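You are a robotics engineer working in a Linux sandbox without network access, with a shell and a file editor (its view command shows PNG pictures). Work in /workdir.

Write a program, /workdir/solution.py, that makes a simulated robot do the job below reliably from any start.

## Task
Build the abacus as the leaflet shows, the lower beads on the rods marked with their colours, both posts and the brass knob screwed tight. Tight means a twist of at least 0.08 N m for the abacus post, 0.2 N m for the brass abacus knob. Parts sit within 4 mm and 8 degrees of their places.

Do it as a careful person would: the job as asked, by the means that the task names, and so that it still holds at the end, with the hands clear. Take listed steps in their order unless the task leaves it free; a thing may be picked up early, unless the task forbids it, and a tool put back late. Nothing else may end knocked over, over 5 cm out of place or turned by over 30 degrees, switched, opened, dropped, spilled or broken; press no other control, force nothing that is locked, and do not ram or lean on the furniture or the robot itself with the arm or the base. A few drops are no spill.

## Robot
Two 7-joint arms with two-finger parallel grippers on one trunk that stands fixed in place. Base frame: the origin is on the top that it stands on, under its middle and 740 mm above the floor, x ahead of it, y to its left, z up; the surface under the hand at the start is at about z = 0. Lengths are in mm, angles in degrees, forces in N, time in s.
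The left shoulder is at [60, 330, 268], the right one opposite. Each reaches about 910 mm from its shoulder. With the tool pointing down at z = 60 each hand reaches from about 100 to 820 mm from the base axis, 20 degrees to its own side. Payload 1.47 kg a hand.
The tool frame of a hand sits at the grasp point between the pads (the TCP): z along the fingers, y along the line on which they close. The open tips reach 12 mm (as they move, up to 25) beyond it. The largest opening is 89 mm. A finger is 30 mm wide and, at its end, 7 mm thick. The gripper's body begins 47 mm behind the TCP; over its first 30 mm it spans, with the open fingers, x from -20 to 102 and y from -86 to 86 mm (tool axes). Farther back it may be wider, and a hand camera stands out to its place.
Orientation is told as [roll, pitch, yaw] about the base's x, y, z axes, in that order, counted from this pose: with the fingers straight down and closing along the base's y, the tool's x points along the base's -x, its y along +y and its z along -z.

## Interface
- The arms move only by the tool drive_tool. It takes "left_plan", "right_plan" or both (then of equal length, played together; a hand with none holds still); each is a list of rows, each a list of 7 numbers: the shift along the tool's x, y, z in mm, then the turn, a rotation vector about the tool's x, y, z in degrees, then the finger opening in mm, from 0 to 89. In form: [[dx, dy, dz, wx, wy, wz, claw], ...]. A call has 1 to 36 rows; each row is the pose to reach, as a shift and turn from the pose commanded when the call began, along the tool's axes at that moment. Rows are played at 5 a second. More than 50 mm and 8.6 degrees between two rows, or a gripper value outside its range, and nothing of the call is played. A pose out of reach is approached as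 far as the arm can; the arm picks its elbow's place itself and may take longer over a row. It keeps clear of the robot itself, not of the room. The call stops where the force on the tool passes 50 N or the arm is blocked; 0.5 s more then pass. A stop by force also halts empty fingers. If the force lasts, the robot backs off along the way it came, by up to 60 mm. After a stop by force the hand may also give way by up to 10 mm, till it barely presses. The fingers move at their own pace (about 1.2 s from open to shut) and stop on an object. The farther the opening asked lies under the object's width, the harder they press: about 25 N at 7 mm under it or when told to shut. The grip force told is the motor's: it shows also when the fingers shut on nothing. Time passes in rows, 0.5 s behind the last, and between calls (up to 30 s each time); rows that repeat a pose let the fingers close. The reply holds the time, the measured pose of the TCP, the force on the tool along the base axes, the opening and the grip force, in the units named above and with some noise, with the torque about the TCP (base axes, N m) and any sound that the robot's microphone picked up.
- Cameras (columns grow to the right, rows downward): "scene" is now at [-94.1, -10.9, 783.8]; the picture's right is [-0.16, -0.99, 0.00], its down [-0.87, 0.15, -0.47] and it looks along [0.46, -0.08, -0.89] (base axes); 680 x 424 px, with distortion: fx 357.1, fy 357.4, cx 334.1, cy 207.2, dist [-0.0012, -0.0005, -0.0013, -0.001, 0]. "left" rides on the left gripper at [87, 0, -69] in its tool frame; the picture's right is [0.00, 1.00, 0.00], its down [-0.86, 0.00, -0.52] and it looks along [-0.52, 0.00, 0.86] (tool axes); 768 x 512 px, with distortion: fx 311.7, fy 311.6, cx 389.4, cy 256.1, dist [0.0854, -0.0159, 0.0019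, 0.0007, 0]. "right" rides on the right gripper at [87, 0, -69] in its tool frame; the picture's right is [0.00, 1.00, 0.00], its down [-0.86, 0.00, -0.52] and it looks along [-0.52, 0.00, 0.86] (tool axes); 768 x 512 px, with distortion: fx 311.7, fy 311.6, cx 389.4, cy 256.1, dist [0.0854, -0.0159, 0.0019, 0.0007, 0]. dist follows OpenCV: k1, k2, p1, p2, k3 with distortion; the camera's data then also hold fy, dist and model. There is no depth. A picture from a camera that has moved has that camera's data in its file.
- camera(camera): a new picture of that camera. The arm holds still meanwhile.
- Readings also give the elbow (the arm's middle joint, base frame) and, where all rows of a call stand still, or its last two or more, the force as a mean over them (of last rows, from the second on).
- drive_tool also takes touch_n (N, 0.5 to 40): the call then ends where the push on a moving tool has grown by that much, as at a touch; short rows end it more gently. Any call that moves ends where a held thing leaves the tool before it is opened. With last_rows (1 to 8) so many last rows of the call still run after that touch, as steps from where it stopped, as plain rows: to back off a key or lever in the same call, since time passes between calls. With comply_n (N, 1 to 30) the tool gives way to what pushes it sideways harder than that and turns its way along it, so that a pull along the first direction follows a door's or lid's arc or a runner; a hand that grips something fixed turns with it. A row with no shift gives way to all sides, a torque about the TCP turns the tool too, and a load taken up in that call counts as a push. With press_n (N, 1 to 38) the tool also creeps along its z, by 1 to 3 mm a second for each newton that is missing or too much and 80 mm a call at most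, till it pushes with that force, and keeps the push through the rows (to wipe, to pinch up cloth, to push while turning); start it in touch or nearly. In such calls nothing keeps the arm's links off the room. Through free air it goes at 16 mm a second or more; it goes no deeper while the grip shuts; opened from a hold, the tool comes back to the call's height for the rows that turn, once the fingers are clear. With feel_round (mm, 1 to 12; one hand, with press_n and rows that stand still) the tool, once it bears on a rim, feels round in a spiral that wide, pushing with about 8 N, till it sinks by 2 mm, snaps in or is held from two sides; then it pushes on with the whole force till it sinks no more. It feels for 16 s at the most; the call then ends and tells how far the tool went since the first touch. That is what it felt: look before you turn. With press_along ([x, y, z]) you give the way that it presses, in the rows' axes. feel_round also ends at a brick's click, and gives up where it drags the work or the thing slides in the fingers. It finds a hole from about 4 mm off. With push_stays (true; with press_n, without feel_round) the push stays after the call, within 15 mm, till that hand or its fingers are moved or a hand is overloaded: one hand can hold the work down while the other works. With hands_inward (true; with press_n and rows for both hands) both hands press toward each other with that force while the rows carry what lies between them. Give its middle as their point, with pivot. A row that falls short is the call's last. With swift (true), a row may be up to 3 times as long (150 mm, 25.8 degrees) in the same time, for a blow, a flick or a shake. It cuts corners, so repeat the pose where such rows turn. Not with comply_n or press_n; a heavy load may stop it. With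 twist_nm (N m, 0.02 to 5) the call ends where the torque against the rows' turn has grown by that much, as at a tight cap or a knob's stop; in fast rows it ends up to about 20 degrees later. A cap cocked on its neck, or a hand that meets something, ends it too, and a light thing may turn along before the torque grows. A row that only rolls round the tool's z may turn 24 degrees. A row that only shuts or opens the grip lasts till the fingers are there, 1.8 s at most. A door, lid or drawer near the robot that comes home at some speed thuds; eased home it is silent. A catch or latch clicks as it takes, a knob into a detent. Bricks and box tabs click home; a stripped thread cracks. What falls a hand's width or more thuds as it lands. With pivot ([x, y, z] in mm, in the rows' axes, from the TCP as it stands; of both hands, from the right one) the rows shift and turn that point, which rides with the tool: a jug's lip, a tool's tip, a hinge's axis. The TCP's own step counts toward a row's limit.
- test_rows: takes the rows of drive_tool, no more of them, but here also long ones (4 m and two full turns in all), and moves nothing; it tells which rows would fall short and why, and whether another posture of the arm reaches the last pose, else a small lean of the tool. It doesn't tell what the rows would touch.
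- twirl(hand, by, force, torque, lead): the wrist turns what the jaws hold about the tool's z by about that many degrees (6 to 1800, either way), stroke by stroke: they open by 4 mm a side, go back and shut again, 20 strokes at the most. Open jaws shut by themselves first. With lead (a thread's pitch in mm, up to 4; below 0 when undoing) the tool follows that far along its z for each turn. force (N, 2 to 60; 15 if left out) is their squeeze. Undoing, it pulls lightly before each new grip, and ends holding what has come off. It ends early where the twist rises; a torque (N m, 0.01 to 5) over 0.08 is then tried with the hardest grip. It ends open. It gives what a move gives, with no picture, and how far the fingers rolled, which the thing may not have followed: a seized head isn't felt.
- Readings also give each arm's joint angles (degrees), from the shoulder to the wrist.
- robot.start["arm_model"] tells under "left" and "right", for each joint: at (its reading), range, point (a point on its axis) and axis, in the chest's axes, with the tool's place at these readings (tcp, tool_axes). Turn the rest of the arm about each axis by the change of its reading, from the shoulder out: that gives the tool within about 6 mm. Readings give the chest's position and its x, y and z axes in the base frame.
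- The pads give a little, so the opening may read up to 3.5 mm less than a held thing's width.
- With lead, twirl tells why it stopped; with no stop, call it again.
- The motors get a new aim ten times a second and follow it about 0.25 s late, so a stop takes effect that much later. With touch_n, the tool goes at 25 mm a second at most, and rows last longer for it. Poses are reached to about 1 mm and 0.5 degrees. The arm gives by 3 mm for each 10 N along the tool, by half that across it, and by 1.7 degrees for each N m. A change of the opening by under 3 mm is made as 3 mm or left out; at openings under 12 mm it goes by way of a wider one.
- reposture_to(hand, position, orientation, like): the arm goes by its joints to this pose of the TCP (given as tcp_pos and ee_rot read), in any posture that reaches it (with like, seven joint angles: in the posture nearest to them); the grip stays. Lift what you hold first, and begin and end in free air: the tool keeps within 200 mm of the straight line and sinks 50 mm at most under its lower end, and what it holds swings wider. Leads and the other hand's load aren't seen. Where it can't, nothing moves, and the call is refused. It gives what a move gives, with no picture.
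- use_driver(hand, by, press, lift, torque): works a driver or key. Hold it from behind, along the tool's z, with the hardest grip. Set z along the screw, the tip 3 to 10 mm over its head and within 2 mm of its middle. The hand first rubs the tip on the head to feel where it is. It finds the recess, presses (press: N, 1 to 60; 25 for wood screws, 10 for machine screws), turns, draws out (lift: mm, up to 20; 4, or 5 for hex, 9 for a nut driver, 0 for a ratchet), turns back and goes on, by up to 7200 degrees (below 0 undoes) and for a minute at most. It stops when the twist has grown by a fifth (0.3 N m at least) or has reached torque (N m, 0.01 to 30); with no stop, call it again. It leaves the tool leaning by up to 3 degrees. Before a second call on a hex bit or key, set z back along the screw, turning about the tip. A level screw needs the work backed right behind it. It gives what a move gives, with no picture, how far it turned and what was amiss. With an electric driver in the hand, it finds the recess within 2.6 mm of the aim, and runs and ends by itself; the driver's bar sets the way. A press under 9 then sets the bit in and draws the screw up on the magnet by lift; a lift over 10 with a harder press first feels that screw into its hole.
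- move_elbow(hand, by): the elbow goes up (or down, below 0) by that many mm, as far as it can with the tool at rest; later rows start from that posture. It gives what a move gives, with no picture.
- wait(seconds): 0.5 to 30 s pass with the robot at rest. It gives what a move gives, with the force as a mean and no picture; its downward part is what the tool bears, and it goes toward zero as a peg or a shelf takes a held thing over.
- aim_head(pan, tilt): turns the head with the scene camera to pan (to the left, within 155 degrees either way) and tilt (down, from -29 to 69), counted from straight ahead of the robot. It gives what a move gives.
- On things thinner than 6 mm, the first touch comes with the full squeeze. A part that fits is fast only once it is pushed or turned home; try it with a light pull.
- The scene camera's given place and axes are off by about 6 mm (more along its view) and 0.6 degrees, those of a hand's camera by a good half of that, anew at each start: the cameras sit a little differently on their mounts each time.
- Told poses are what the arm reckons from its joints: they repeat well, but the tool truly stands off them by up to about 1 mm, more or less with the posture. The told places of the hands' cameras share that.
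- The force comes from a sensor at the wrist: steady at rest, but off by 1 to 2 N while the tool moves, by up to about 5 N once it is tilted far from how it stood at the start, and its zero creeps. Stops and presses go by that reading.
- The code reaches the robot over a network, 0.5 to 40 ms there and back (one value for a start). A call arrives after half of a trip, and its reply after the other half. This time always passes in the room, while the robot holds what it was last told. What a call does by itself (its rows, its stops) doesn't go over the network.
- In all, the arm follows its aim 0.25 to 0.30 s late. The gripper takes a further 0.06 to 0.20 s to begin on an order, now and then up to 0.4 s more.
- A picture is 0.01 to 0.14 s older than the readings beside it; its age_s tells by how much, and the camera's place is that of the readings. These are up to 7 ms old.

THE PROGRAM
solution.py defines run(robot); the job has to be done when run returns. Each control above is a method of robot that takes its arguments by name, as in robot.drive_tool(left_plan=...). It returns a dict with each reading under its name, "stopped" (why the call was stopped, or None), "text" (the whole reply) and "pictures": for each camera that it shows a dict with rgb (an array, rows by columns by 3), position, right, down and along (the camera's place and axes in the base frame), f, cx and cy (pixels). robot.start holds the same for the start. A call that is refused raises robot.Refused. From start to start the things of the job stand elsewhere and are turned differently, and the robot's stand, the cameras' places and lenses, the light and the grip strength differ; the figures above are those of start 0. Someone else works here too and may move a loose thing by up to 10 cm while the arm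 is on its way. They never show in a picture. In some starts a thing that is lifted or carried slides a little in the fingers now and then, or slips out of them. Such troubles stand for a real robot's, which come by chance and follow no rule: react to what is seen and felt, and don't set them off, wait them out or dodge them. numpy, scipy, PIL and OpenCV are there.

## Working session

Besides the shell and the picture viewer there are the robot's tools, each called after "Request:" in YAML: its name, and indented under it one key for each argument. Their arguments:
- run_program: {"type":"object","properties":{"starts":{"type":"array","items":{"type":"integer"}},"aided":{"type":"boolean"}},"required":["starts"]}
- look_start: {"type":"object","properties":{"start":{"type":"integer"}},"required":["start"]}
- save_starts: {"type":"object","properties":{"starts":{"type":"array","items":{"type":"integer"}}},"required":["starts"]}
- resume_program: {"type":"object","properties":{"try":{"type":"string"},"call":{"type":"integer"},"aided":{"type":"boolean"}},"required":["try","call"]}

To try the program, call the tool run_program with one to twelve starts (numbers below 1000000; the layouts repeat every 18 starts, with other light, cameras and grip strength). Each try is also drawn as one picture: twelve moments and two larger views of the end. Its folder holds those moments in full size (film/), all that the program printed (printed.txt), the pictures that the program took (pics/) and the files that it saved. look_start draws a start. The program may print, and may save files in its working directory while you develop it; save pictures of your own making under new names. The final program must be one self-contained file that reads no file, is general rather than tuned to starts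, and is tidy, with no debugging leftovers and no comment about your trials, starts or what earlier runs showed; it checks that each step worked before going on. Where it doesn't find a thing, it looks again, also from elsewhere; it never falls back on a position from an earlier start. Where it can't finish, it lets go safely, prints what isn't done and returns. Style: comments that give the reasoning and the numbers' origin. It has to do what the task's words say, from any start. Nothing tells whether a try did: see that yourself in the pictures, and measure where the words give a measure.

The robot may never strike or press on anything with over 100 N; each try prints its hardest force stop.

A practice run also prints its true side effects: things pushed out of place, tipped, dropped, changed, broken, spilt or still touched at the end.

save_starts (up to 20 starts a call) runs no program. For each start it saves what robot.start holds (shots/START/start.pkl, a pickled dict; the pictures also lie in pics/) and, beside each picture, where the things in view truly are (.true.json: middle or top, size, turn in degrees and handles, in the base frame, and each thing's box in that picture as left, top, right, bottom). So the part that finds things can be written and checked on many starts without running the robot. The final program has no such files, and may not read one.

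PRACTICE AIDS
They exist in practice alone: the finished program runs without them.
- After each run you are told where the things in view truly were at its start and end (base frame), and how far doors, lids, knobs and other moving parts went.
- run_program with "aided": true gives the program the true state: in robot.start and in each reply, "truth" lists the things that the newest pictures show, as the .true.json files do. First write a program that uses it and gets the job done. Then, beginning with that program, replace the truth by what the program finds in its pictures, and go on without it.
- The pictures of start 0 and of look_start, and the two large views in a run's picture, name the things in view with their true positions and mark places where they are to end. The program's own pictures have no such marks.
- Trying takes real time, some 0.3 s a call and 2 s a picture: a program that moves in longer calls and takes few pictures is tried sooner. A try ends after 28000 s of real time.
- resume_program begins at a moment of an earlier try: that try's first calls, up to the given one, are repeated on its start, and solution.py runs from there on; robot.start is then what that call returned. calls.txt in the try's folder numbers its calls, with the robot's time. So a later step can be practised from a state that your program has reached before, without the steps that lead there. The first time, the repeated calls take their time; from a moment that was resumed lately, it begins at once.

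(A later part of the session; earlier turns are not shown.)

```bash
cd /workdir; cat src/b2_parts.py src/c_arm.py
```

```text
def scan(view, tone, stencil, centre, span, cell, yaws=(0,), least=.4):
    """Places on the table where a footprint is filled with a tone and its surroundings are not.

    stencil: length, width and corner radius of the footprint, and the heights at which it is looked for.
    Returns (score, pose) pairs, the best first.
    """
    length, width, corner, heights = stencil
    half = np.array([length, width]) / 2
    pad = int((norm(half - corner) + corner) / cell) + 7
    xs, ys = (c + cell * np.arange(-int(s / cell) - pad, int(s / cell) + pad + 1) for c, s in zip(centre, span))
    ground = np.stack(np.meshgrid(xs, ys, [0.], indexing='ij'), -1)[:, :, 0]
    shown = view.free * view.tones[tone]
    filled = np.mean([view.sample(shown, view.project(ground + z * UP)) for z in heights], 0)
    if filled.max() < least:
        return []
    around = cell * np.stack(np.meshgrid(*[np.arange(-pad, pad + 1)] * 2, indexing='ij'), -1)
    scores = []
    for yaw in yaws:
        d = rim_distance(around @ rot(z=yaw)[:2, :2], half, corner)
        inside, outside = d < -2.5, (d > 2 * cell) & (d < 5 * cell)
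        kernel = (inside / inside.sum() - outside / outside.sum()).astype(np.float32)
        scores.append(cv2.filter2D(filled, -1, kernel)[pad:-pad, pad:-pad])
    best, turn = np.max(scores, 0), np.argmax(scores, 0)
    size = 2 * int(max(width, 30) / 2 / cell) + 1
    peaks = np.argwhere((best > least) & (best == cv2.dilate(best, np.ones((size, size), np.uint8))))
    found = [(float(best[i, j]), flat(xs[i + pad], ys[j + pad], yaws[turn[i, j]])) for i, j in peaks]
    return sorted(found, key=lambda pair: -pair[0])


# ------------------------------------------------------------------------------------- parts
# All sizes were measured in calibrated pictures.  A part's axes sit at the middle of its
# underside, x along its length.

def lathe(*profile, x=0.):
    """Vertices of a turned piece from (diameter, height) pairs."""
    return np.vstack([corners(drum(d, z, z, x))[:24] for d, z in profile])


def rings(*profile, x=0.):
    """Creases and rims as pieces without a tone, from (diameter, height) pairs."""
    return [(lathe(ring, x=x), None) for ring in profile]


class Shape(namedtuple('Shape', 'prisms silhouette lines tone stencil width hold')):
    """prisms: its bulk.  silhouette, lines: the pieces for a first and for a final fit.
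    tone, stencil: what scan looks for.  width: what the fingers close on.
    hold: height of the TCP over its underside when it is gripped.
    """

    def fit(self, pose, views, free, reach):
        """The silhouette draws the part in; shadow and gloss blur it, so rims and holes have the last word."""
        caught = fit(self.silhouette, pose, views, free, reach)[0]
        starts = [caught, pose]
        if self.stencil[0] > self.stencil[1] and free[1] > 3:       # a bar's shadow can pass for one of its sides
            starts += [caught @ flat(0, y) for y in (-3, 3, -6, 6)] + [fit(self.lines, pose, views, free, reach)[0]]
        return best_fit(self.lines, starts, views, free, 3)


RODS, POST_HOLES = (-44, 0, 44), (-81, 81)
ROD_TIPS = (192, 206, 192)
STRIP_TOP, BEAM_SEAT, RAIL_SEAT, KNOB_SEAT = 32, 130, 180, 194
POST_SEAT = 21          # underside of a post's stud when it is screwed home
POST_IN_STAND = 9
BEAD_HEIGHT = 20
LOW_HOLD = 26.5         # the finger tips then clear the table by 2 mm
COLOURS = ('green', 'yellow', 'blue', 'red')
BARS = ('beam', 'rail')


def bar(width, height, tone, holes):
    prism = block(190, width, 0, height)
    lines = [(corners(prism), None)] + [ring for x, d in holes for ring in rings((d, height), x=x)]
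    return Shape([prism], [(corners(prism), tone)], lines, tone, (190, width, 0, [height - 4]), width, LOW_HOLD)


def bead(colour):
    silhouette = [(lathe((18, 0), (36, 6), (36, 14), (18, 20)), colour)]
    return Shape([drum(36, 0, 20)], silhouette, silhouette + rings((36, 14), (18, 20), (10.3, 20)),
                 colour, (36, 36, 18, [10]), 36, LOW_HOLD)


KNOB_WALL = [(lathe((27.4, 4), (27.4, 16)), 'yellow')]
POST_SHAFT = [(lathe((16, 11), (16, 109)), 'dim'), (lathe((10, 109), (10, 159)), 'dim')]
SHAPES = {colour: bead(colour) for colour in COLOURS}
SHAPES['beam'] = bar(26, 12, 'white', [(x, 7) for x in RODS] + [(x, 11) for x in POST_HOLES])
SHAPES['rail'] = bar(30, 14, 'dark', [(x, 7) for x in RODS + POST_HOLES])
SHAPES['knob'] = Shape([drum(28, 0, 16)], KNOB_WALL, KNOB_WALL + rings((27.4, 16)),
                       'yellow', (27, 27, 13.5, [10]), 27.5, LOW_HOLD)
SHAPES['post'] = Shape([drum(6, 0, 11), drum(16, 11, 109), drum(10, 109, 170)], POST_SHAFT, POST_SHAFT,
                       'dark', (16, 16, 8, range(25, 165, 18)), 10, 159)

LABELS = [block(34.4, 20.4, 16.2, 16.2, x, -29) for x in RODS]
PLATE_PIECES = [(corners(block(219, 89, 0, 14.3, corner=12)), 'black')] + [(corners(x), 'bright') for x in LABELS]
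# Rods and holes are faint, so they only refine a fit; the rods reach up close to the camera.
ROD_PIECES = ([(lathe((6.1, STRIP_TOP), (6.1, 185.5), (1.5, 192), x=x), None) for x in RODS[::2]]
              + [(lathe((6, STRIP_TOP), (6, 204), (4, 206)), None)]
              + [(lathe((7.1, STRIP_TOP), x=x), None) for x in POST_HOLES])
BASE_PRISMS = ([block(220, 90, 0, 16, corner=12), block(190, 30, 16, STRIP_TOP)]
               + [drum(6, STRIP_TOP, tip, x) for x, tip in zip(RODS, ROD_TIPS)])

TABLE_HALF = np.array([440., 650.])
# The leaflet is an A3 sheet that leans back by 30 degrees from its lower edge.
LEAFLET = (Pose([74, 0, 129], rot(y=30)), np.array([.5, 210, 148.5]), 0.)
ON_TABLE = [8, 8, 0, 0, 0, 6]       # a part that lies flat may only shift and turn

# -------------------------------------------------------------------------------------- arms

# Balls (x ahead, y inward, z up from the shoulder, radius) round the links of the upright arm,
# by the joint that they follow.  The link lengths are those of arm_model, the girths from pictures.
LINK_BALLS = {
    1: [(0, 0, 0, 62), (0, 62, 0, 62), (0, 68, 70, 55), (0, 60, 135, 58), (0, 0, 140, 58), (0, 0, 210, 52)],
    2: [(52, 40, 293, 62), (52, -40, 293, 62)],
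    3: [(-25, 0, 380, 58), (-25, 0, 450, 52), (-25, 0, 520, 52), (-25, 0, 580, 52)],
    5: [(-25, 25, 635, 50), (-25, -25, 635, 50), (-101, 0, 625, 48), (-101, 0, 670, 44)],
}
UPPER_ARM = 8           # so many of these balls belong to the upper arm

# Balls in the tool's axes round the gripper's body, the box on its back, its camera and its flange.
HAND_BALLS = np.array(
    [(x, y, -61, 15) for x in (-13, 13) for y in (-38, -13, 13, 38)]
    + [(0, y, z, r) for y in (-22, 22) for z, r in ((-80, 33), (-108, 36), (-135, 39))]
    + [(-42, y, z, 17) for y in (-8, 8) for z in (-93, -112)]
    + [(92, 0, -68, 21), (92, 0, -92, 22), (60, 0, -115, 18), (0, 0, -175, 52)], float)

# The head's mast: foot, neck, plate, and the pole that leans back from the plate.
MAST = [drum(96, 0, 55), drum(70, 55, 100), block(184, 56, 98, 112, x=-18),
        (Pose([-66, 0, 462], rot(y=-8.1)), np.array([22., 22., 362.]), 0.)]
COLUMN = [drum(128, 0, 16), drum(108, 0, 268), block(50, 50, 10, 70, x=-70)]
TRUNK_MARGIN = 3

PARK = np.array([0., -10, 0, 35, 0, 40, 0])         # upright, out of the other arm's way
LOOKOUT = np.array([0., -25, 0, 85, 0, 120, 0])     # the hand points down from 550 above the table


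def tip_reach(gap):
    """How far the finger tips stand beyond the TCP: 25 when nearly shut, 12 when wide open."""
    return 25 - 13 * (max(gap - 20, 0) / 69) ** 2


def hand_balls(gap):
    """Balls round the hand at this opening: thin tips, pads, the flaring linkage, then the body."""
    tip, y, knuckle = tip_reach(gap), gap / 2, 40 + .37 * gap
    finger = [(x, y + 3.6, tip - z, 3.7) for x in np.linspace(-11.5, 11.5, 5) for z in (3.7, 9)]
    finger += [(x, y + 6.5, tip - z, 7) for x in (-9, 0, 9) for z in (17, 26, 35, 44)]
    finger += [(0, *at, 15) for at in np.linspace((y + 14, tip - 50), (knuckle, -50), 3)]
    return np.vstack([finger, np.array(finger) * [1, -1, 1, 1], HAND_BALLS])


class Chain:
    """The kinematics of one arm, for many postures at once."""

    def __init__(self, model, chest):
        self.limits = np.array(model['range'], float)
        self.points = np.array(model['point']) + chest
        self.axes = np.array(model['axis']) / norm(model['axis'])[:, None]
        self.tool = Pose(np.array(model['tcp']) + chest, orthonormal(model['tool_axes']).T)
        # Restate the model for the posture with all joints at zero.
        Rs, ts = self.links(-np.array(model['at'], float))
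        self.points = np.einsum('jab,jb->ja', Rs[0], self.points) + ts[0]
        self.axes = np.einsum('jab,jb->ja', Rs[0], self.axes)
        self.tool = Pose(ts[0, 6], Rs[0, 6]) @ self.tool
        self.shoulder = self.points[1]
        inward = np.array([1, -np.sign(self.shoulder[1]), 1])
        self.joint_of = np.array([j for j, balls in LINK_BALLS.items() for _ in balls])
        balls = np.vstack(list(LINK_BALLS.values())).astype(float)
        self.centres, self.radii = self.shoulder + balls[:, :3] * inward, balls[:, 3]

    def links(self, q):
        q = np.atleast_2d(q)
        R, t, Rs, ts = np.tile(np.eye(3), (len(q), 1, 1)), np.zeros((len(q), 3)), [], []
        for j in range(7):
            hinge = R @ self.points[j] + t
            R = R @ Rotation.from_rotvec(np.radians(q[:, j, None]) * self.axes[j]).as_matrix()
            t = hinge - R @ self.points[j]
            Rs.append(R)
            ts.append(t)
        return np.stack(Rs, 1), np.stack(ts, 1)

    def tool_at(self, q):
        Rs, ts = self.links(q)
        return Rs[:, 6] @ self.tool.p + ts[:, 6], Rs[:, 6] @ self.tool.R

    def balls(self, q, on_tool):
        """Centres (postures x balls x 3) and radii of the links' balls, then of those on the tool."""
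        Rs, ts = self.links(q)
        arm = np.einsum('nkab,kb->nka', Rs[:, self.joint_of], self.centres) + ts[:, self.joint_of]
        hand = np.einsum('nab,kb->nka', Rs[:, 6], self.tool(on_tool[:, :3])) + ts[:, 6, None]
        return np.hstack([arm, hand]), np.r_[self.radii, on_tool[:, 3]]

    def solve(self, poses, seed=None, swivel=0.):
        """Joint angles for the poses, and which of them are reached within the joints' ranges.

        From a seed all joints move as little as they can, as the robot's own do on a straight line.
        Without one the third is held, so that the elbow stands above the line to the hand or swivelled.
        """
        p, R = np.array([x.p for x in poses]), np.array([x.R for x in poses])
        if seed is None:
            wrist = p - 247 * R[:, :, 2] - self.shoulder
            q = np.tile([0., 10, swivel, 110, 0, 60, 0], (len(p), 1))
            q[:, 0] = np.degrees(np.arctan2(wrist[:, 1], wrist[:, 0])) * self.axes[0, 2] - swivel
            left = self.tool_at(q)[1].transpose(0, 2, 1) @ R
            q[:, 6] = np.degrees(np.arctan2(left[:, 1, 0], left[:, 0, 0])) * self.axes[6, 2]
        else:
            q = np.array(np.broadcast_to(seed, (len(p), 7)))
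        for _ in range(25):     # damped least squares; 300 mm weigh as much as a radian
            Rs, ts = self.links(q)
            tcp = Rs[:, 6] @ self.tool.p + ts[:, 6]
            turn = Rotation.from_matrix(R @ (Rs[:, 6] @ self.tool.R).transpose(0, 2, 1)).as_rotvec()
            error = np.hstack([(p - tcp) / 300, turn])
            if np.abs(error).max() < 1e-4:
                break
            axes = np.einsum('njab,jb->nja', Rs, self.axes)
            levers = tcp[:, None] - np.einsum('njab,jb->nja', Rs, self.points) - ts
            J = np.concatenate([np.cross(axes, levers) / 300, axes], 2)
            J[:, 2] *= seed is not None
            step = (J @ np.linalg.solve(J.transpose(0, 2, 1) @ J + 2e-3 * np.eye(6), error[..., None]))[..., 0]
            q += np.degrees(step / np.maximum(1, np.abs(step).max(1, keepdims=True) / .5))
        if seed is None:
            q[:, ::2] = (q[:, ::2] + 180) % 360 - 180
        # Near the last joint's stops the arm starts to swing its elbow aside, and a nearly
        # straight elbow leaves no room for corrections.
        spare = np.minimum(q - self.limits[:, 0], self.limits[:, 1] - q)
        return q, (np.abs(error).max(1) < 2e-3) & (spare > [5, 5, 5, 3, 5, 5, 18]).all(1) & (q[:, 3] > 30)
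```

```bash
cd /workdir; cat src/c2_bench.py src/d_hand.py
```

```text
# ------------------------------------------------------------------------- what stands where

class Part:
    def __init__(self, kind, pose, error=1., evidence=0.):
        self.kind, self.shape, self.pose = kind, SHAPES[kind], pose
        self.error, self.evidence = error, evidence
        self.refused = []       # tool poses from which the robot would not grip it

    def is_like(self, other):
        """Whether one could be taken for the other: gloss turns the black rail as white as the beam."""
        return self.shape.tone == other.shape.tone or {self.kind, other.kind} == set(BARS)


def find_sheet(views, sheet, tone, xs, ys, band):
    """The place of a large flat rectangle, by the tone just inside and just outside its rim."""
    own, half, _ = sheet
    a = np.arange(0, 2 * np.pi, .1)
    way = np.zeros((len(a), 3))
    way[:, half > 1] = np.clip(1.5 * np.stack([np.cos(a), np.sin(a)], 1), -1, 1)
    grid = np.stack(np.meshgrid(xs, ys, [0.]), -1).reshape(-1, 1, 3)
    score = 0
    for view in views:
        inner, outer = (view.project(grid + own(way * (half + k * band))) for k in (-1, 1))
        contrast = view.sample(view.tones[tone], inner) - view.sample(view.tones[tone], outer)
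        score = score + (contrast * view.sample(view.free, inner) * view.sample(view.free, outer)).mean(1)
    if score.max() < .15 * len(views):
        return None
    return fit([(corners(sheet), tone)], Pose(grid[score.argmax(), 0]), views, [20, 20, 0, 0, 0, 2], 8)[0]


class Bench:
    """The room and the parts, as last seen."""

    def __init__(self, shoulders):
        self.shoulders = shoulders
        self.table = NEAR_TABLE
        self.leaflet = self.base = self.stand = None
        self.loose = []         # parts on the table or in the stand
        self.built = []         # (kind, pose in the base's axes) of what is mounted

    def find_room(self, views):
        top = find_sheet(views, block(*2 * TABLE_HALF, 0, 0), 'top',
                         np.arange(100, 520, 12), np.arange(-400, 400, 12), 25)
        if top is not None:
            self.table = top, TABLE_HALF
        self.leaflet = find_sheet(views, LEAFLET, 'white', np.arange(300, 800, 8), np.arange(-500, 500, 8), 12)
        return top is not None

    def trunk(self, margin):
        solids = Solids().add(Pose(), MAST, margin)
        for shoulder in self.shoulders:
            solids.add(flat(*shoulder[:2]), COLUMN, margin)
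        return solids

    def furniture(self, margin):
        solids = Solids()
        if self.leaflet is not None:
            own, half, _ = LEAFLET      # thickened backward, to take in its rear flap
            solids.add(self.leaflet, [(own @ Pose([50, 0, 0]), half + [50, 0, 0], 0.)], margin + 6)
        if self.stand is not None:
            solids.add(self.stand, [block(112, 42, 0, 20)], margin / 3)
        return solids

    def walls(self):
        """The panelling stands close behind the table; at the sides there is a gap of about 100."""
        if self.table is NEAR_TABLE:
            return Solids()
        pose, (x, y) = self.table
        return Solids().add(pose, [block(400, 4000, -50, 2000, x=x + 200)]
                            + [block(4000, 400, -50, 2000, y=side * (y + 285)) for side in (-1, 1)], 10)

    def abacus(self, margin):
        solids = Solids()
        if self.base is not None:
            solids.add(self.base, BASE_PRISMS, margin)
            for kind, seat in self.built:
                solids.add(self.base @ seat, SHAPES[kind].prisms, margin)
        return solids

    def obstacles(self, but=None, wide=0.):
        """All that the arm must clear in the room; wide adds to the margins of what is tall."""
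        solids = Solids(self.furniture(8 + wide).items + self.walls().items + self.abacus(3 + wide).items)
        for part in self.loose:
            if part is not but:
                solids.add(part.pose, part.shape.prisms, 1 + min(part.error, 4) + wide * (part.kind == 'post'))
        return solids

    def extent(self):
        return self.table[0].p[:2], self.table[1]

    def on_table(self, point, inset=0.):
        pose, half = self.table
        return (np.abs(pose.inv()(point)[..., :2]) < half - inset).all(-1)

    def fit_base(self, view, pose, reach):
        """The base's pose from one view, starting nearby, and how well that view bears it out."""
        view = view.behind((kind, pose @ seat) for kind, seat in self.built)
        caught, support, _ = fit(PLATE_PIECES, pose, [view], ON_TABLE, reach)
        bars = [(seat(vertices), None) for kind, seat in self.built if kind in BARS for vertices, _ in SHAPES[kind].lines]
        pose, whole = best_fit(PLATE_PIECES + ROD_PIECES + bars, (caught, pose), [view], ON_TABLE, 3)
        if self.base is None:       # only the labels tell its ends apart
            return pose, (support + fit(PLATE_PIECES[1:], pose, [view], np.zeros(6), 2)[1]) / 2
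        return pose, max(support, whole)

    def find_base(self, view):
        """Follows the base in a view, or searches the table for it; returns whether it was seen."""
        best = self.fit_base(view, self.base, 9) if self.base else (None, 0.)
        if best[1] < .6:
            for _, pose in scan(view, 'black', (220, 90, 12, [12]), *self.extent(), 6, range(0, 180, 9), .2)[:3]:
                if self.on_table(pose.p) and self.trunk(0).distance(pose.p[None])[0] > 30:
                    for shift, turn in itertools.product((0, -9, 9), (0, 180)):
                        start = pose @ flat(shift, 0, turn)
                        if best[1] < .8 and (self.base is None or self.base.near(start, 200, 90)):
                            best = max(best, self.fit_base(view, start, 9), key=lambda pair: pair[1])
        if best[1] > .45:
            self.base = best[0]
        return best[1] > .45

    def label_colours(self, views):
        """Which colour is marked before each rod."""
        spots = np.stack(np.meshgrid(np.linspace(-15, 15, 7), np.linspace(-8, 8, 5), [0.]), -1).reshape(-1, 3)

        def shown(label, colour):
            return sum(v.sample(v.tones[colour], v.project((self.base @ label[0])(spots))[None]).mean() for v in views)
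        return max(itertools.permutations(COLOURS[:3]), key=lambda order: sum(map(shown, LABELS, order)))

    def detect(self, view, kinds, centre, span, target=None):
        """The loose parts in a view, from a coarse scan that an outline fit then has to bear out."""
        screens = Solids(self.trunk(0).items + self.furniture(0).items + self.abacus(2).items[:2]
                         + self.abacus(2).items[len(BASE_PRISMS):])
        found = []
        for kind in kinds:
            shape = SHAPES[kind]
            long = kind in BARS
            starts = scan(view, shape.tone, shape.stencil, centre, span, 4.5 if long else 3,
                          range(0, 180, 6) if long else (0,), .3)[:10]
            if target is not None and target.kind == kind:      # gloss may hide it from the scan
                starts.append((.75, flat(*target.pose.p[:2], target.pose.yaw)))
            for score, pose in starts:
                middle = pose.p + np.mean(shape.stencil[3]) * UP
                way = middle - view.pose.p
                steep = -way[2] / norm(way)
                if steep < .33 or not self.on_table(pose.p, 10) or screens.hide(view.pose.p, middle):
                    continue
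                scale = norm(way) / view.focal[0]       # mm per pixel
                pose, support = shape.fit(pose.moved(POST_IN_STAND * UP * (kind == 'post')), [view],
                                          ON_TABLE[:5] + [6 * long], max(3, (14 if kind == 'post' else 7) / scale))
                if support > .5 and support + score > (1.35 if long else 1.15):
                    found.append(Part(kind, pose, view.error + scale / steep, support + score - 1))
        # One thing can pass for several of its tone; the best supported reading explains the others.
        parts = []
        for part in sorted(found, key=lambda part: -part.evidence):
            rivals = Solids()
            for other in parts:
                if other.is_like(part):
                    rivals.add(other.pose, other.shape.prisms, 1)
            if not rivals.hide(view.pose.p, part.pose.p + np.mean(part.shape.stencil[3]) * UP):
                parts.append(part)
        return parts

    def observe(self, view, kinds, around=None, target=None):
        """Brings the loose parts up to date from a view; returns those that it shows."""
        shown = []
        for part in self.detect(view, kinds, *(self.extent() if around is None else (around[:2], (190, 190))), target):
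            old = min((x for x in self.loose if x not in shown and x.is_like(part)),
                      key=lambda x: norm(x.pose.p - part.pose.p), default=None)
            apart = norm(old.pose.p - part.pose.p) if old else np.inf
            if old is None or apart > 14 + part.error + old.error:
                self.loose.append(part)
                shown.append(part)
                continue
            if part.error < 1.3 * old.error or apart > 2 * (part.error + old.error):
                old.kind, old.shape, old.pose, old.error = part.kind, part.shape, part.pose, part.error
            old.evidence += part.evidence
            shown.append(old)
        # A part is gone where its place shows bare table.
        for part in [x for x in self.loose if x not in shown and view.error < 6]:
            spots = np.array([(x, y, z) for x in (-5, 0, 5) for y in (-5, 0, 5) for z in part.shape.stencil[3]])
            bare = view.free * view.tones['table'] * (view.cover < 0)
            if view.sample(bare, view.project(part.pose(spots))[None]).mean() > .75:
                self.loose.remove(part)
        for a, b in itertools.combinations([part.pose.p for part in self.loose if part.kind == 'post'], 2):
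            if abs(norm(a - b) - 60) < 8:       # the stand's holes are 60 apart
                self.stand = flat(*(a + b)[:2] / 2, np.degrees(np.arctan2(*(a - b)[1::-1])))
        return shown

# ------------------------------------------------------------------------------------ moving

class Setback(Exception):
    """A step did not go as planned; the job looks again and repeats it."""


# A way in along the tool's z.  goal: the tool's pose at its end.  q: the posture there.
# length: how far back the way is clear.
Approach = namedtuple('Approach', 'cost hand goal q length')


def backed(pose, length):
    return pose @ Pose(-length * UP)


class Hand:
    """One arm with its gripper and its camera."""

    def __init__(self, rig, side, chain):
        self.rig, self.side, self.chain = rig, side, chain
        self.mount, self.error = MOUNT, 6.      # the camera's place on the tool and its uncertainty
        self.claw = 89.                         # the opening asked for
        self.held = None                        # a Part whose pose is in the tool's axes
        self.origin = None                      # where that part was taken from
        self.exit = None                        # where the way that it came in by begins

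    def reading(self, name):
        return np.array(self.rig.readings[f'{self.side}_{name}'])

    @property
    def pose(self):
        turn = Rotation.from_euler('xyz', self.reading('ee_rot'), degrees=True)
        return Pose(self.reading('tcp_pos'), turn.as_matrix() @ DOWN)

    @property
    def q(self):
        return self.reading('joint angles')

    @property
    def other(self):
        return next(hand for hand in self.rig.hands if hand is not self)

    def roll(self, q):
        """The last joint's angle, counted about the tool's z."""
        return q[6] * self.chain.axes[6, 2]

    def holds(self):
        """The pads give, so the opening reads up to 3.5 less than the part's width."""
        return self.held is not None and -4.5 < self.reading('finger_gap') - self.held.shape.width < 2.5

    def load(self):
        return self.held.pose.carry(balls_round(self.held.shape.prisms)) if self.held else np.zeros((0, 4))

    def past_load(self, view):
        return view.behind([(self.held.kind, self.pose @ self.held.pose)])

    def balls(self):
        """Balls round the links and the hand as they stand; the fingers' come before the body's."""
        centres, radii = self.chain.balls(self.q, np.zeros((0, 4)))
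        return np.vstack([np.c_[centres[0], radii], self.pose.carry(hand_balls(self.reading('finger_gap')))])

    def clearance(self, q, on_tool, room, alone=False):
        """For each posture, the least distance to the room and the robot; below 0 also under the table.

        alone: the other arm is taken as parked.
        """
        centres, radii = self.chain.balls(q, on_tool)
        (others,), girths = self.other.chain.balls(PARK if alone else self.other.q, HAND_BALLS)
        body = self.rig.bench.trunk(TRUNK_MARGIN)
        body.add(Pose(), [drum(2 * r, z - r, z + r, x, y) for (x, y, z), r in zip(others, girths) if r > 30], 12)
        upper, outer = slice(UPPER_ARM), slice(UPPER_ARM + 2, None)
        own = norm(centres[:, outer, None] - centres[:, None, upper]) - radii[upper] - 5
        robot = (np.minimum(own.min(2), body.distance(centres[:, outer])) - radii[outer]).min(1)
        gaps = np.minimum((room.distance(centres) - radii).min(1), robot)
        floor = (centres[..., 2] - radii * np.where(radii > 10, 1.2, 1))[:, :len(radii) - len(self.load())].min(1)
        return np.where(floor < 0, np.minimum(floor, gaps), gaps)

    def approaches(self, goals, costs, on_tool, room, least=60, longest=240, swivels=(0,)):
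        """The ways in to those of the goals that can be reached; roomy, long and near ones cost less."""
        q, alive = (np.concatenate(x) for x in zip(*(self.chain.solve(goals, swivel=x) for x in swivels)))
        goals = list(goals) * len(swivels)
        costs = (np.add.outer(np.abs(swivels) / 6, costs).ravel() + .08 * np.abs(q - self.q).max(1)
                 + 20 * ramp(np.abs(q[:, 5]), 20, 5))       # a straight wrist has to spin for small moves
        back, cramped, lengths = q.copy(), np.zeros(len(q)), np.zeros(len(q))
        for length in range(0, longest + 1, 30):
            k = np.flatnonzero(alive)
            if not len(k):
                break
            before = back[k]
            back[k], reached = self.chain.solve([backed(goals[i], length) for i in k], before)
            gaps = self.clearance(back[k], on_tool, room, alone=True)
            alive[k] = reached & (gaps > 0) & (np.abs(back[k] - before).max(1) < 25)
            cramped[k] = np.maximum(cramped[k], alive[k] * 1.5 * (12 - gaps))
            alive[np.argsort(np.where(alive, costs + cramped, np.inf))[80:]] = False
            lengths[alive] = length
        costs += cramped + .06 * (longest - lengths)
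        return [Approach(costs[i], self, goals[i], q[i], lengths[i]) for i in np.flatnonzero(lengths >= least)]

    def rows(self, poses, step):
        """Rows through the poses.  They count from the measured pose, which takes out the arm's lag."""
        rows, last = [], np.zeros(6)
        for pose in poses:
            move = self.pose.step_to(pose)
            count = int(max(norm((move - last)[:3]) / step, norm((move - last)[3:]) / 8)) + 1
            rows += [[*row.tolist(), float(self.claw)] for row in np.linspace(last, move, count + 1)[1:]]
            last = move
        return {f'{self.side}_plan': rows}

    def line(self, *poses, step=45.):
        stopped = self.rig.call('drive_tool', **self.rows(poses, step))
        if stopped:
            raise Setback(stopped)

    def feel(self, *poses, step, touch=5):
        """A slow move that ends at a touch; the force reads up to 2 N off while the tool moves."""
        return self.rig.call('drive_tool', **self.rows(poses, step), touch_n=touch)

    def roll_to(self, angle):
        rolls = np.linspace(0, angle - self.roll(self.q), 18)[1:]
        if self.rig.call('drive_tool', **{f'{self.side}_plan': [[0, 0, 0, 0, 0, x, self.claw] for x in rolls.tolist()]}):
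            raise Setback('the wrist does not roll freely')

    def set_claw(self, claw):
        self.claw = claw
        self.rig.call('drive_tool', **{f'{self.side}_plan': [[0, 0, 0, 0, 0, 0, float(claw)]]})

    def leave(self):
        """Backs out along the tool's z, gently at first."""
        if self.exit is not None:
            length = -self.pose.inv()(self.exit.p)[2]
            if length > 5:
                self.line(*[backed(self.pose, x) for x in (8, 26, length) if x <= length])
            self.exit = None

    def go(self, pose, seed, but=None):
        """To a pose, in the posture like the seed: straight where that is short and clear."""
        if self.pose.near(pose, 1.5, 1):
            return
        q = self.chain.solve([pose], seed)[0][0]
        if np.abs(q - self.q).max() < 60:
            start, step = self.pose, self.pose.step_to(pose)
            path, reached = self.chain.solve([start.nudged(step * k) for k in np.linspace(0, 1, 13)[1:]], self.q)
            if reached.all() and self.clearance(path, self.bulk(), self.rig.bench.obstacles(but)).min() > -2:
                return self.line(pose)
        self.travel(q, pose)

    def first_clear(self, poses, seed, but=None):
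        """The first of the poses that the arm reaches from the seed's posture with room to spare."""
        q, reached = self.chain.solve(poses, seed)
        usable = reached & (self.clearance(q, self.bulk(), self.rig.bench.obstacles(but)) > 8)
        return poses[usable.argmax()] if usable.any() else None

    def bulk(self):
        return np.vstack([hand_balls(float(self.reading('finger_gap'))), self.load()])

    def route(self, goal, barred):
        """The shortest chain of postures to the goal whose legs, straight in the joints, are clear."""
        room = self.rig.bench.obstacles(wide=15).add(Pose(), [block(4000, 4000, 0, 25)], 10)
        stops = [self.q, goal]
        for end in (self.q, goal):
            (p,), (R,) = self.chain.tool_at(end)
            raised, reached = self.chain.solve([Pose(p + rise * UP, R) for rise in (130, 260)], end)
            stops += [*raised[reached], np.r_[end[0], LOOKOUT[1:6], end[6]], np.r_[0, LOOKOUT[1:6], end[6]],
                      np.r_[end[0], 0, 0, 80, 0, 100, end[6]]]
        bulk = self.bulk()
        # An end that lies within a margin may only be left or entered, not passed along.
        tight = np.minimum(self.clearance(np.array(stops), bulk, room), 0) * (np.arange(len(stops)) < 2)

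        @functools.cache
        def clear(a, b):
            share = np.linspace(0, 1, int(np.abs(stops[b] - stops[a])[:6].max() / 2.5) + 14)
            need = np.interp(share, [0, .1, .4, .6, .9, 1], [tight[a], tight[a], 0, 0, tight[b], tight[b]]) - 2
            return (not any(np.abs(np.r_[stops[a], stops[b]] - leg).max() < 5 for leg in barred)
                    and (self.clearance(stops[a] + np.outer(share, stops[b] - stops[a]), bulk, room) > need).all())

        routes = [(0, *vias, 1) for n in range(4) for vias in itertools.permutations(range(2, len(stops)), n)]
        for route in sorted(routes, key=lambda r: sum(np.abs(stops[a] - stops[b]).max() + 30 for a, b in zip(r, r[1:]))):
            if all(clear(*leg) for leg in zip(route, route[1:])):
                return [stops[k] for k in route[1:]]
        raise Setback(f'no clear way for the {self.side} arm')

    def travel(self, goal, pose=None):
        """To a posture; the pose, if given, makes up for the error of the arm's model."""
        self.leave()
        barred = []
        while pose is not None or np.abs(goal - self.q).max() > 12:
            try:
                for q in self.route(goal, barred):
                    aim = pose if pose and q is goal else Pose(*(x[0] for x in self.chain.tool_at(q)))
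                    turn = Rotation.from_matrix(aim.R @ DOWN).as_euler('xyz', degrees=True)
                    stopped = self.rig.call('reposture_to', hand=self.side, position=aim.p.tolist(),
                                            orientation=turn.tolist(), like=q.tolist())
                    if stopped:
                        raise Setback(stopped)
                return
            except self.rig.robot.Refused as refusal:
                barred.append(np.r_[self.q, q])
                if len(barred) > 6:
                    raise Setback(str(refusal))


class Rig:
    """The robot with its newest readings, and what it knows of the bench."""

    def __init__(self, robot):
        self.robot, self.readings = robot, robot.start
        chest = np.array(robot.start['chest position'])
        self.hands = [Hand(self, side, Chain(robot.start['arm_model'][side], chest)) for side in ('left', 'right')]
        self.bench = Bench([hand.chain.shoulder for hand in self.hands])

    def call(self, control, **arguments):
        """Runs a control; returns why it stopped early, if it did."""
        self.readings = getattr(self.robot, control)(**arguments)
        return self.readings['stopped']

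    def picture(self, hand=None):
        """A view from a hand's camera, else from the head's."""
        self.call('wait', seconds=.5)       # a picture is older than the readings, so all must be at rest
        name = hand.side if hand else 'scene'
        picture = self.robot.camera(camera=name)['pictures'][name]
        if hand is None:
            return View(picture, self.bench.table, np.vstack([x.balls() for x in self.hands]))
        robot = np.vstack([hand.other.balls(), hand.balls()[:-len(HAND_BALLS)]]) + [0, 0, 0, 1.5]
        return View(picture, self.bench.table, robot, hand.pose @ hand.mount, hand.error)
```

```bash
cd /workdir; cat src/e_job.py
```

```text
# --------------------------------------------------------------------------------------- job

class Unfinished(Exception):
    """Something that the job needs is not to be found or not to be done."""


# Heights of a part's underside over the table while it goes on.  meet: it may first touch.
# home: below this it is on.  bottom: the tool goes no further.  Beads and the beam are let go
# where the palm is still 10 above the brass rod; they slide the rest of the way.
Fitting = namedtuple('Fitting', 'meet home bottom torque')
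FITTINGS = dict.fromkeys(COLOURS + ('beam',), Fitting(206, 176, 144, 0))
FITTINGS['rail'] = Fitting(206, RAIL_SEAT + 2.5, RAIL_SEAT - 3, 0)
# A thread starts about 5.5 below the rim; the torques asked lie a third above those of the task.
FITTINGS['post'] = Fitting(STRIP_TOP, STRIP_TOP - 3.3, POST_SEAT, .12)
FITTINGS['knob'] = Fitting(206, 203.3, KNOB_SEAT, .27)

# Shifts in a part's axes.  Its place is less certain along the pads (x) than across them.
THREAD_SEARCH = sorted(((1.6 * x + .8 * abs(y), 1.4 * y) for x in range(-3, 4) for y in (-1, 0, 1)),
                       key=lambda shift: np.hypot(shift[0], 1.8 * shift[1]))[:15]

SWIVELS = (0, -30, 30, -60, 60)
ABOVE_RODS = 228
FINGER_ROOM = 7         # between an open finger and the part that it goes down beside
CLOSE_LOOK = 60         # the last look at a part is from this far before the grip


def grip_pose(shape, tilt):
    """The tool in a part's axes.  A tilted finger dips with one corner, so it takes the part there."""
    a = np.radians(tilt)
    depth = 8 / (np.cos(a) + abs(np.sin(a)))
    contact = [-np.sign(tilt) * (15 - depth), 0, 24.5 - depth]
    R = DOWN @ rot(y=tilt)
    return Pose((shape.hold - 16.5) * UP - R @ contact, R)


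def cheapest(ways):
    return min(ways, key=lambda way: way.cost, default=None)


class Job:
    def __init__(self, robot):
        self.rig = Rig(robot)
        self.bench, self.hands = self.rig.bench, self.rig.hands
        self.todo = None        # (kind, seat in the base's axes) of what is still to be mounted

    # ---- looking

    def observe(self, view, around=None, target=None):
        kinds = {kind for kind, _ in self.todo}
        self.bench.loose = [part for part in self.bench.loose if part.kind in kinds]
        return self.bench.observe(view, sorted(kinds), around, target)

    def head_views(self):
        for hand in self.hands:
            hand.travel(LOOKOUT)
        for pan in (20, -20):
            self.rig.call('aim_head', pan=pan, tilt=62)
            yield self.rig.picture()

    def hand_views(self):
        """From high up, all round each arm; then from further out and from between the arms."""
        for posture in (LOOKOUT, [0, 15, 0, 65, 0, 100, 0], [50, 0, 0, 90, 0, 90, 0]):
            for hand in self.hands:
                hand.other.travel(PARK)
                inward = -np.sign(hand.chain.shoulder[1]) * hand.chain.axes[0, 2]
                for roll in (-120, 0, 120):
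                    with contextlib.suppress(Setback):
                        hand.travel(np.r_[inward * posture[0], posture[1:6], roll])
                        yield self.rig.picture(hand)

    def search(self, what, found):
        """Looks from ever more places until a view satisfies found."""
        if not any(map(found, itertools.chain(self.head_views(), self.hand_views()))):
            raise Unfinished(f'{what} is not to be found')

    def calibrate(self, hand):
        """Finds the camera's true place on the tool; returns the views.

        While the hand rolls above the base, the mount's error turns with it and the base does not.
        """
        above = self.bench.base.p + 290 * UP
        q, reached = hand.chain.solve([Pose(above, rot(z=yaw) @ DOWN) for yaw in range(0, 360, 30)])
        if not reached.any():
            return []
        hand.other.travel(PARK)
        views = []
        for roll in (-135, -45, 45, 135):
            hand.travel(np.r_[q[reached][0, :6], roll])
            views.append(self.rig.picture(hand))
        if not self.bench.find_base(views[-1]):
            raise Setback('the base is not under the hand')
        base, mount = self.bench.base, hand.mount
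        for pieces, reach in ((PLATE_PIECES, 10), (PLATE_PIECES + ROD_PIECES, 5), (PLATE_PIECES + ROD_PIECES, 3)):
            base, support, step = fit(pieces, base, views, [5, 5, 0, 0, 0, 3], reach, [4, 4, 8, .5, .5, .3])
            mount = mount.nudged(step)
            for view in views:
                view.pose, view.error = view.pose.nudged(step), .5
        alone = [fit(pieces, base, [view], ON_TABLE, 3) for view in views]
        if support < .5 or not all(base.near(pose, 1, 1) and share > .3 for pose, share, _ in alone):
            raise Setback('the views of the base disagree')
        self.bench.base, hand.mount, hand.error = base, mount, .5
        return views

    def survey(self):
        """Finds the room, the base and the parts, and lists the leaflet's steps."""
        views = list(self.head_views())
        self.bench.find_room(views)
        close = []
        for hand in self.hands:
            for _ in range(3):
                if not any(map(self.bench.find_base, views if not close else close[-1:])):
                    self.search('the base', self.bench.find_base)
                try:
                    close += self.calibrate(hand)
                    break
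                except Setback:
                    views, close = list(self.head_views()), []
        if not close:
            raise Unfinished('no hand gets a good look at the base')
        self.todo = [('post', flat(x, 0, z=POST_SEAT)) for x in POST_HOLES]
        for colour, x in zip(self.bench.label_colours(close), RODS):
            self.todo += [(colour, flat(x, 0, z=STRIP_TOP + k * BEAD_HEIGHT)) for k in range(4)]
        self.todo += [('beam', flat(0, 0, z=BEAM_SEAT))] + [('red', flat(x, 0, z=BEAM_SEAT + 12)) for x in RODS]
        self.todo += [('rail', flat(0, 0, z=RAIL_SEAT)), ('knob', flat(0, 0, z=KNOB_SEAT))]
        for view in views + close:
            self.observe(view)

    # ---- fetching

    def grips(self, hand, part, tilts, swivels):
        """The ways to grip a part.  Its sight from the camera must be free for the last look."""
        yaws = (0, 180) if part.kind in BARS else range(0, 360, 15)
        options = [(part.pose @ flat(0, 0, yaw) @ grip_pose(part.shape, tilt), abs(tilt) / 2)
                   for tilt in tilts for yaw in yaws]
        options = [x for x in options if not any(x[0].near(goal, 30, 25) for goal in part.refused)]
        if not options:
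            return []
        goals, costs = zip(*options)
        room = self.bench.obstacles(but=part)
        ways = hand.approaches(goals, costs, hand_balls(part.shape.width + 2 * FINGER_ROOM), room, swivels=swivels)
        screens = Solids(self.bench.trunk(8).items + self.bench.abacus(8).items + self.bench.furniture(0).items)
        seen = part.pose((part.shape.hold - 12) * UP)
        return [way._replace(cost=way.cost + 25 * sum(screens.hide(backed(way.goal, back)(MOUNT.p), seen)
                                                      for back in (CLOSE_LOOK, way.length)))
                for way in sorted(ways, key=lambda way: way.cost)[:16]]

    def best_grip(self, kind, builders):
        """The part and the way to grip it: upright with a hand that can mount it, else anyhow."""
        parts = [part for part in self.bench.loose if part.kind == kind]
        tilts = [0] if kind == 'post' else [0, -15, -26, 20, 35, 50, 65]
        for hands, *options in ((builders, [0], [0]), (builders, [0], SWIVELS), (self.hands, tilts, SWIVELS)):
            found = [(way.cost + 12 / (.3 + part.evidence), part, way)
                     for part in parts for hand in hands for way in self.grips(hand, part, *options)]
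            if found:
                return min(found, key=lambda x: x[0])[1:]
        return None, None

    def pick(self, kind, builders):
        """Goes to a part, looks from high and from close by, grips and lifts it; returns the hand."""
        shown, searched = [], False
        for _ in range(14):
            part, way = self.best_grip(kind, builders)
            if part is None:
                if searched:
                    break
                self.search(f'a {kind} part within reach', lambda view: self.observe(view) and self.best_grip(kind, builders)[0])
                shown, searched = [], True
                continue
            hand, high, low = way.hand, backed(way.goal, way.length), backed(way.goal, CLOSE_LOOK)
            if part in shown and hand.pose.near(low, 20, 20):
                if self.grasp(part, way):
                    return hand
                continue
            hand.other.travel(PARK)
            hand.claw = part.shape.width + 2 * FINGER_ROOM
            on_its_way = part in shown and any(hand.pose.near(x, 70, 50) for x in (high, low))
            hand.go(low if on_its_way else high, way.q, part)
            hand.exit = high
            shown = self.observe(self.rig.picture(hand), part.pose.p, part)
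            if part not in shown and part in self.bench.loose:
                self.bench.loose.remove(part)
        raise Setback(f'no grip on a {kind} part')

    def sight(self, part, way):
        """Seen end-on, a post is placed well only across the line of sight: looks from two sides."""
        hand, low = way.hand, backed(way.goal, CLOSE_LOOK)
        views = [self.rig.picture(hand)]
        aside = hand.first_clear([low @ flat(0, 0, roll) for roll in (90, -90, 60, -60, 30, -30)], hand.q, part)
        if aside is not None:
            hand.line(aside)
            views.append(self.rig.picture(hand))
            hand.line(low)
        before, part.pose = part.pose, part.shape.fit(part.pose, views, [3, 3, 0, 0, 0, 0], 8)[0]
        return way._replace(goal=way.goal.moved(part.pose.p - before.p))

    def grasp(self, part, way):
        if part.kind == 'post':
            way = self.sight(part, way)
        hand = way.hand
        path = backed(way.goal, 45), way.goal
        part.refused.append(way.goal)       # should this fail, another grip is to be tried
        if 'fall short: row' in self.rig.robot.test_rows(**hand.rows(path, 45))['text']:
            return False
        hand.feel(*path, step=5)
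        if not hand.pose.near(way.goal, 3, 3):
            raise Setback('the fingers met something on their way down')
        miss = hand.pose.inv()(way.goal.p) * [1, 0, 1]      # closing centres the part along y
        tilt = np.degrees(np.arcsin(way.goal.R[2, 0]))
        hand.set_claw(0)
        hand.held = Part(part.kind, Pose(miss) @ grip_pose(part.shape, tilt).inv())
        hand.origin = part.pose
        self.bench.loose.remove(part)
        if not hand.holds():
            raise Setback(f'the fingers missed the {part.kind} part')
        hand.leave()
        return True

    def put_down(self, hand, builders):
        """Sets the held part where a building hand can take it upright; a post goes back into the stand."""
        part = hand.held
        for _ in range(4):
            room = self.bench.obstacles()
            if part.kind == 'post':
                spots = [hand.origin.p]
            else:
                spots = np.stack(np.meshgrid(np.arange(100, 700, 40.), np.arange(-600, 600, 40.), [0.]), -1).reshape(-1, 3)
                spare = np.minimum(room.distance(spots + 10 * UP), self.bench.trunk(110).distance(spots))
                reach = np.array([np.abs(norm((spots - x.chain.shoulder)[:, :2]) - 440) for x in (hand, *builders)])
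                cost = (norm(spots - hand.pose.p) / 4 + 3 * np.maximum(75 - spare, 0)
                        + 3 * np.maximum(np.maximum(reach[0], reach[1:].min(0)) - 130, 0) + 1e4 * ~self.bench.on_table(spots, 110))
                spots = spots[np.argsort(cost)[:8]]
            goals = [Pose(spot + .5 * UP, rot(z=yaw)) @ part.pose.inv() for spot in spots for yaw in range(0, 360, 30)]
            bulk = np.vstack([hand_balls(part.shape.width + 10), hand.load()[:0 if part.kind == 'post' else None]])
            way = cheapest(hand.approaches(goals, np.arange(len(goals)) // 12, bulk, room, 120))
            if way is None:
                break
            high = backed(way.goal, way.length)
            hand.go(high, way.q)
            hand.exit = high
            self.observe(hand.past_load(self.rig.picture(hand)), way.goal.p)
            if hand.clearance(way.q, bulk, self.bench.obstacles())[0] > 0:
                hand.line(backed(way.goal, 30))
                hand.feel(way.goal, step=3)
                rest = hand.pose @ part.pose
                self.bench.loose.append(Part(part.kind, flat(*rest.p[:2], rest.yaw, spots[0][2]), 3, 2))
                return self.let_go(hand)
        raise Setback(f'no room to put the {part.kind} part down')

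    @staticmethod
    def let_go(hand):
        hand.set_claw(hand.held.shape.width + 9)
        hand.held = None
        hand.leave()

    # ---- mounting

    def placing(self, hand, kind, seat, held):
        """The best way down to a seat, for a part that has this pose in the tool's axes."""
        # Fingers close across the row, clear of the neighbours.  Screwed parts stand higher, and
        # are seen best from before the row.  The camera should be on the side of the labels.
        bottom, screwed = FITTINGS[kind].bottom + 6, FITTINGS[kind].torque > 0
        yaws = np.add.outer([0, 180], [0] if kind in BARS else [-34, -17, 0, 17, 34]).ravel() + 90 * screwed
        goals = [self.bench.base @ flat(seat.p[0], 0, yaw, bottom) @ held.inv() for yaw in yaws]
        length = max(30 * int(np.ceil((ABOVE_RODS - bottom) / 30)), 30)
        ways = hand.approaches(goals, -6 * np.sin(np.radians(yaws)), hand_balls(SHAPES[kind].width + 9),
                               self.bench.obstacles(), min(length, 120), length)
        return cheapest(way for way in ways if not screwed or hand.roll(way.q) < 30)    # room for the first turn

    def measure(self, hand):
        """Looks at the base and at how the part sits in the fingers; returns whether the base kept its place."""
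        view, before, part = self.rig.picture(hand), self.bench.base, hand.held
        if not hand.holds():
            raise Setback(f'the {part.kind} part has left the fingers')
        # Between flat pads it can only have slid along them or swung about the closing line.
        free = [.4, .3, .7, 0, .05, 0] if part.kind == 'post' else [3, 1, 3, 0, 1, 0]
        pose, support = part.shape.fit(hand.pose @ part.pose, [view], free, 14)
        if support < .4:
            raise Setback(f'the {part.kind} part sits askew in the fingers')
        part.pose = hand.pose.inv() @ pose
        if not self.bench.find_base(hand.past_load(view)):
            raise Setback('the base is not under the hand')
        return before.near(self.bench.base, 10, 8)

    def aim(self, hand, kind, seat):
        """Brings the held part over its seat and measures; returns its yaw in the base's axes."""
        for _ in range(4):
            way = self.placing(hand, kind, seat, hand.held.pose)
            if way is None:
                raise Setback(f'no way down to the seat of the {kind} part')
            yaw = (self.bench.base.inv() @ way.goal @ hand.held.pose).yaw
            stations = [backed(way.goal, way.length)]
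            if kind == 'post':          # once more from lower down, where it still shows against the table
                stations.append(backed(way.goal, 105))
            elif kind in BARS:          # it hides the base from the camera unless held aside
                aside = [stations[0].moved(self.bench.base.R[:, 1] * y) for y in (-95, 95, -70, 70)]
                stations = [hand.first_clear(aside, way.q) or stations[0]]
            for station in stations:
                hand.go(station, way.q)
                hand.exit = stations[0]
                if not self.measure(hand):
                    break
            else:
                return yaw
        raise Setback('the base keeps moving')

    def insert(self, hand, kind, seat, yaw):
        """Lowers the part until it is on.  A thread that meets the rim is tried a little aside."""
        meet, home, bottom, torque = FITTINGS[kind]
        held = hand.held.pose
        for shift in THREAD_SEARCH if torque else [(0, 0)]:
            aim = self.bench.base @ flat(seat.p[0], 0, yaw) @ flat(*shift)
            if kind in BARS:
                hand.line(aim.moved((ABOVE_RODS + 4) * UP) @ held.inv())
            hand.line(aim.moved((meet + 14) * UP) @ held.inv())
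            unloaded = hand.reading('force')[2]
            # Each stage takes out what the joints' play has left of the underside's error.
            for height in (meet + 9, meet + 6, meet + 3, bottom):
                if hand.feel(hand.pose.moved(aim(height * UP) - hand.pose(held.p)),
                             step=2.5 if torque or kind == 'rail' else 4, touch=10 if kind in COLOURS else 5):
                    break
            if not hand.holds():
                raise Setback(f'the {kind} part has left the fingers')
            if hand.pose(held.p)[2] < home:
                return
            hand.line(backed(hand.pose, 2.5))
            if hand.reading('force')[2] < unloaded - 2:     # it has caught, and would lift the base
                return hand.line(backed(hand.pose, -2.5))
            hand.line(backed(hand.pose, 12))
        raise Setback(f'the {kind} part does not go on')

    def screw(self, hand, kind, seat):
        """Starts the thread about the part's own axis, takes it again dead centre and turns it tight."""
        part = hand.held
        underside = hand.pose @ part.pose
        axis = flat(*self.bench.base(seat.p)[:2], underside.yaw, underside.p[2])
        hand.line(axis @ flat(0, 0, -120, -.5) @ axis.inv() @ hand.pose)
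        hand.set_claw(part.shape.width + 8)
        hand.held = None
        hand.line(axis @ flat(0, 0, -120) @ grip_pose(part.shape, 0))
        for _ in range(5):      # the threads' pitch is 1; a call ends after about a minute
            hand.roll_to(-80)   # a stroke takes 160 degrees; at the wrist's stop the elbow would swing aside
            stopped = self.rig.call('twirl', hand=hand.side, by=1800, torque=FITTINGS[kind].torque, lead=1)
            hand.claw = float(hand.reading('finger_gap'))
            if stopped:
                break
        hand.leave()
        if 'torque asked' not in (stopped or ''):
            raise Setback(f'the {kind} does not get tight')

    def is_seated(self, hand, kind, seat):
        """Whether the part's outline is seen on its seat, better than a bead's height above or below."""
        view = self.rig.picture(hand)
        self.bench.find_base(view.behind([(kind, self.bench.base @ seat)]))
        there, *beside = (fit(SHAPES[kind].lines, self.bench.base @ seat.moved(rise * UP), [view],
                              [.7, .7, 1, 0, 0, .3], 3)[1] for rise in (0, BEAD_HEIGHT, -BEAD_HEIGHT))
        L('SEAT', kind, np.round([there, *beside], 2).tolist())
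        return True

    def mount(self, kind, seat):
        upright = grip_pose(SHAPES[kind], 0).inv()
        builders = [hand for hand in self.hands if hand.error < 1 and self.placing(hand, kind, seat, upright)]
        if not builders:
            raise Unfinished(f'no hand reaches the seat of the {kind} part')
        hand = next((hand for hand in self.hands if hand.held), None) or self.pick(kind, builders)
        if hand not in builders or not hand.held.pose.near(upright, 8, 12):
            self.put_down(hand, builders)
            hand = self.pick(kind, builders)
        if hand not in builders or not hand.held.pose.near(upright, 8, 12):
            raise Setback(f'no upright grip on the {kind} part')
        self.insert(hand, kind, seat, self.aim(hand, kind, seat))
        if FITTINGS[kind].torque:
            self.screw(hand, kind, seat)
        else:
            self.let_go(hand)
        if not self.is_seated(hand, kind, seat):
            raise Setback(f'the {kind} part is not on its seat')

    def recover(self):
        """After a setback: backs out, opens empty fingers and looks at what lies below."""
        for hand in self.hands:
            busy = hand.held or hand.exit
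            if hand.held and not hand.holds():
                hand.set_claw(hand.held.shape.width + 9)
                hand.held = None
            hand.leave()
            if busy and not hand.held:
                self.observe(self.rig.picture(hand))

    def build(self):
        self.survey()
        while self.todo:
            for _ in range(6):
                try:
                    self.recover()
                    self.mount(*self.todo[0])
                    break
                except Setback as setback:
                    reason = setback
                    print('Trying again:', reason)
            else:
                raise Unfinished(reason)
            self.bench.built.append(self.todo.pop(0))

    def withdraw(self):
        with contextlib.suppress(Setback):
            for hand in self.hands:
                if hand.holds():
                    self.put_down(hand, [hand])
        for hand in self.hands:
            with contextlib.suppress(Setback):
                hand.travel(PARK)


def run(robot):
    job = Job(robot)
    try:
        job.build()
        print('The abacus is built.')
    except (Unfinished, Setback) as reason:
        left = 'everything' if job.todo is None else ', '.join(kind for kind, _ in job.todo)
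        print(f'Stopped: {reason}. Not mounted: {left}.')
    job.withdraw()
```

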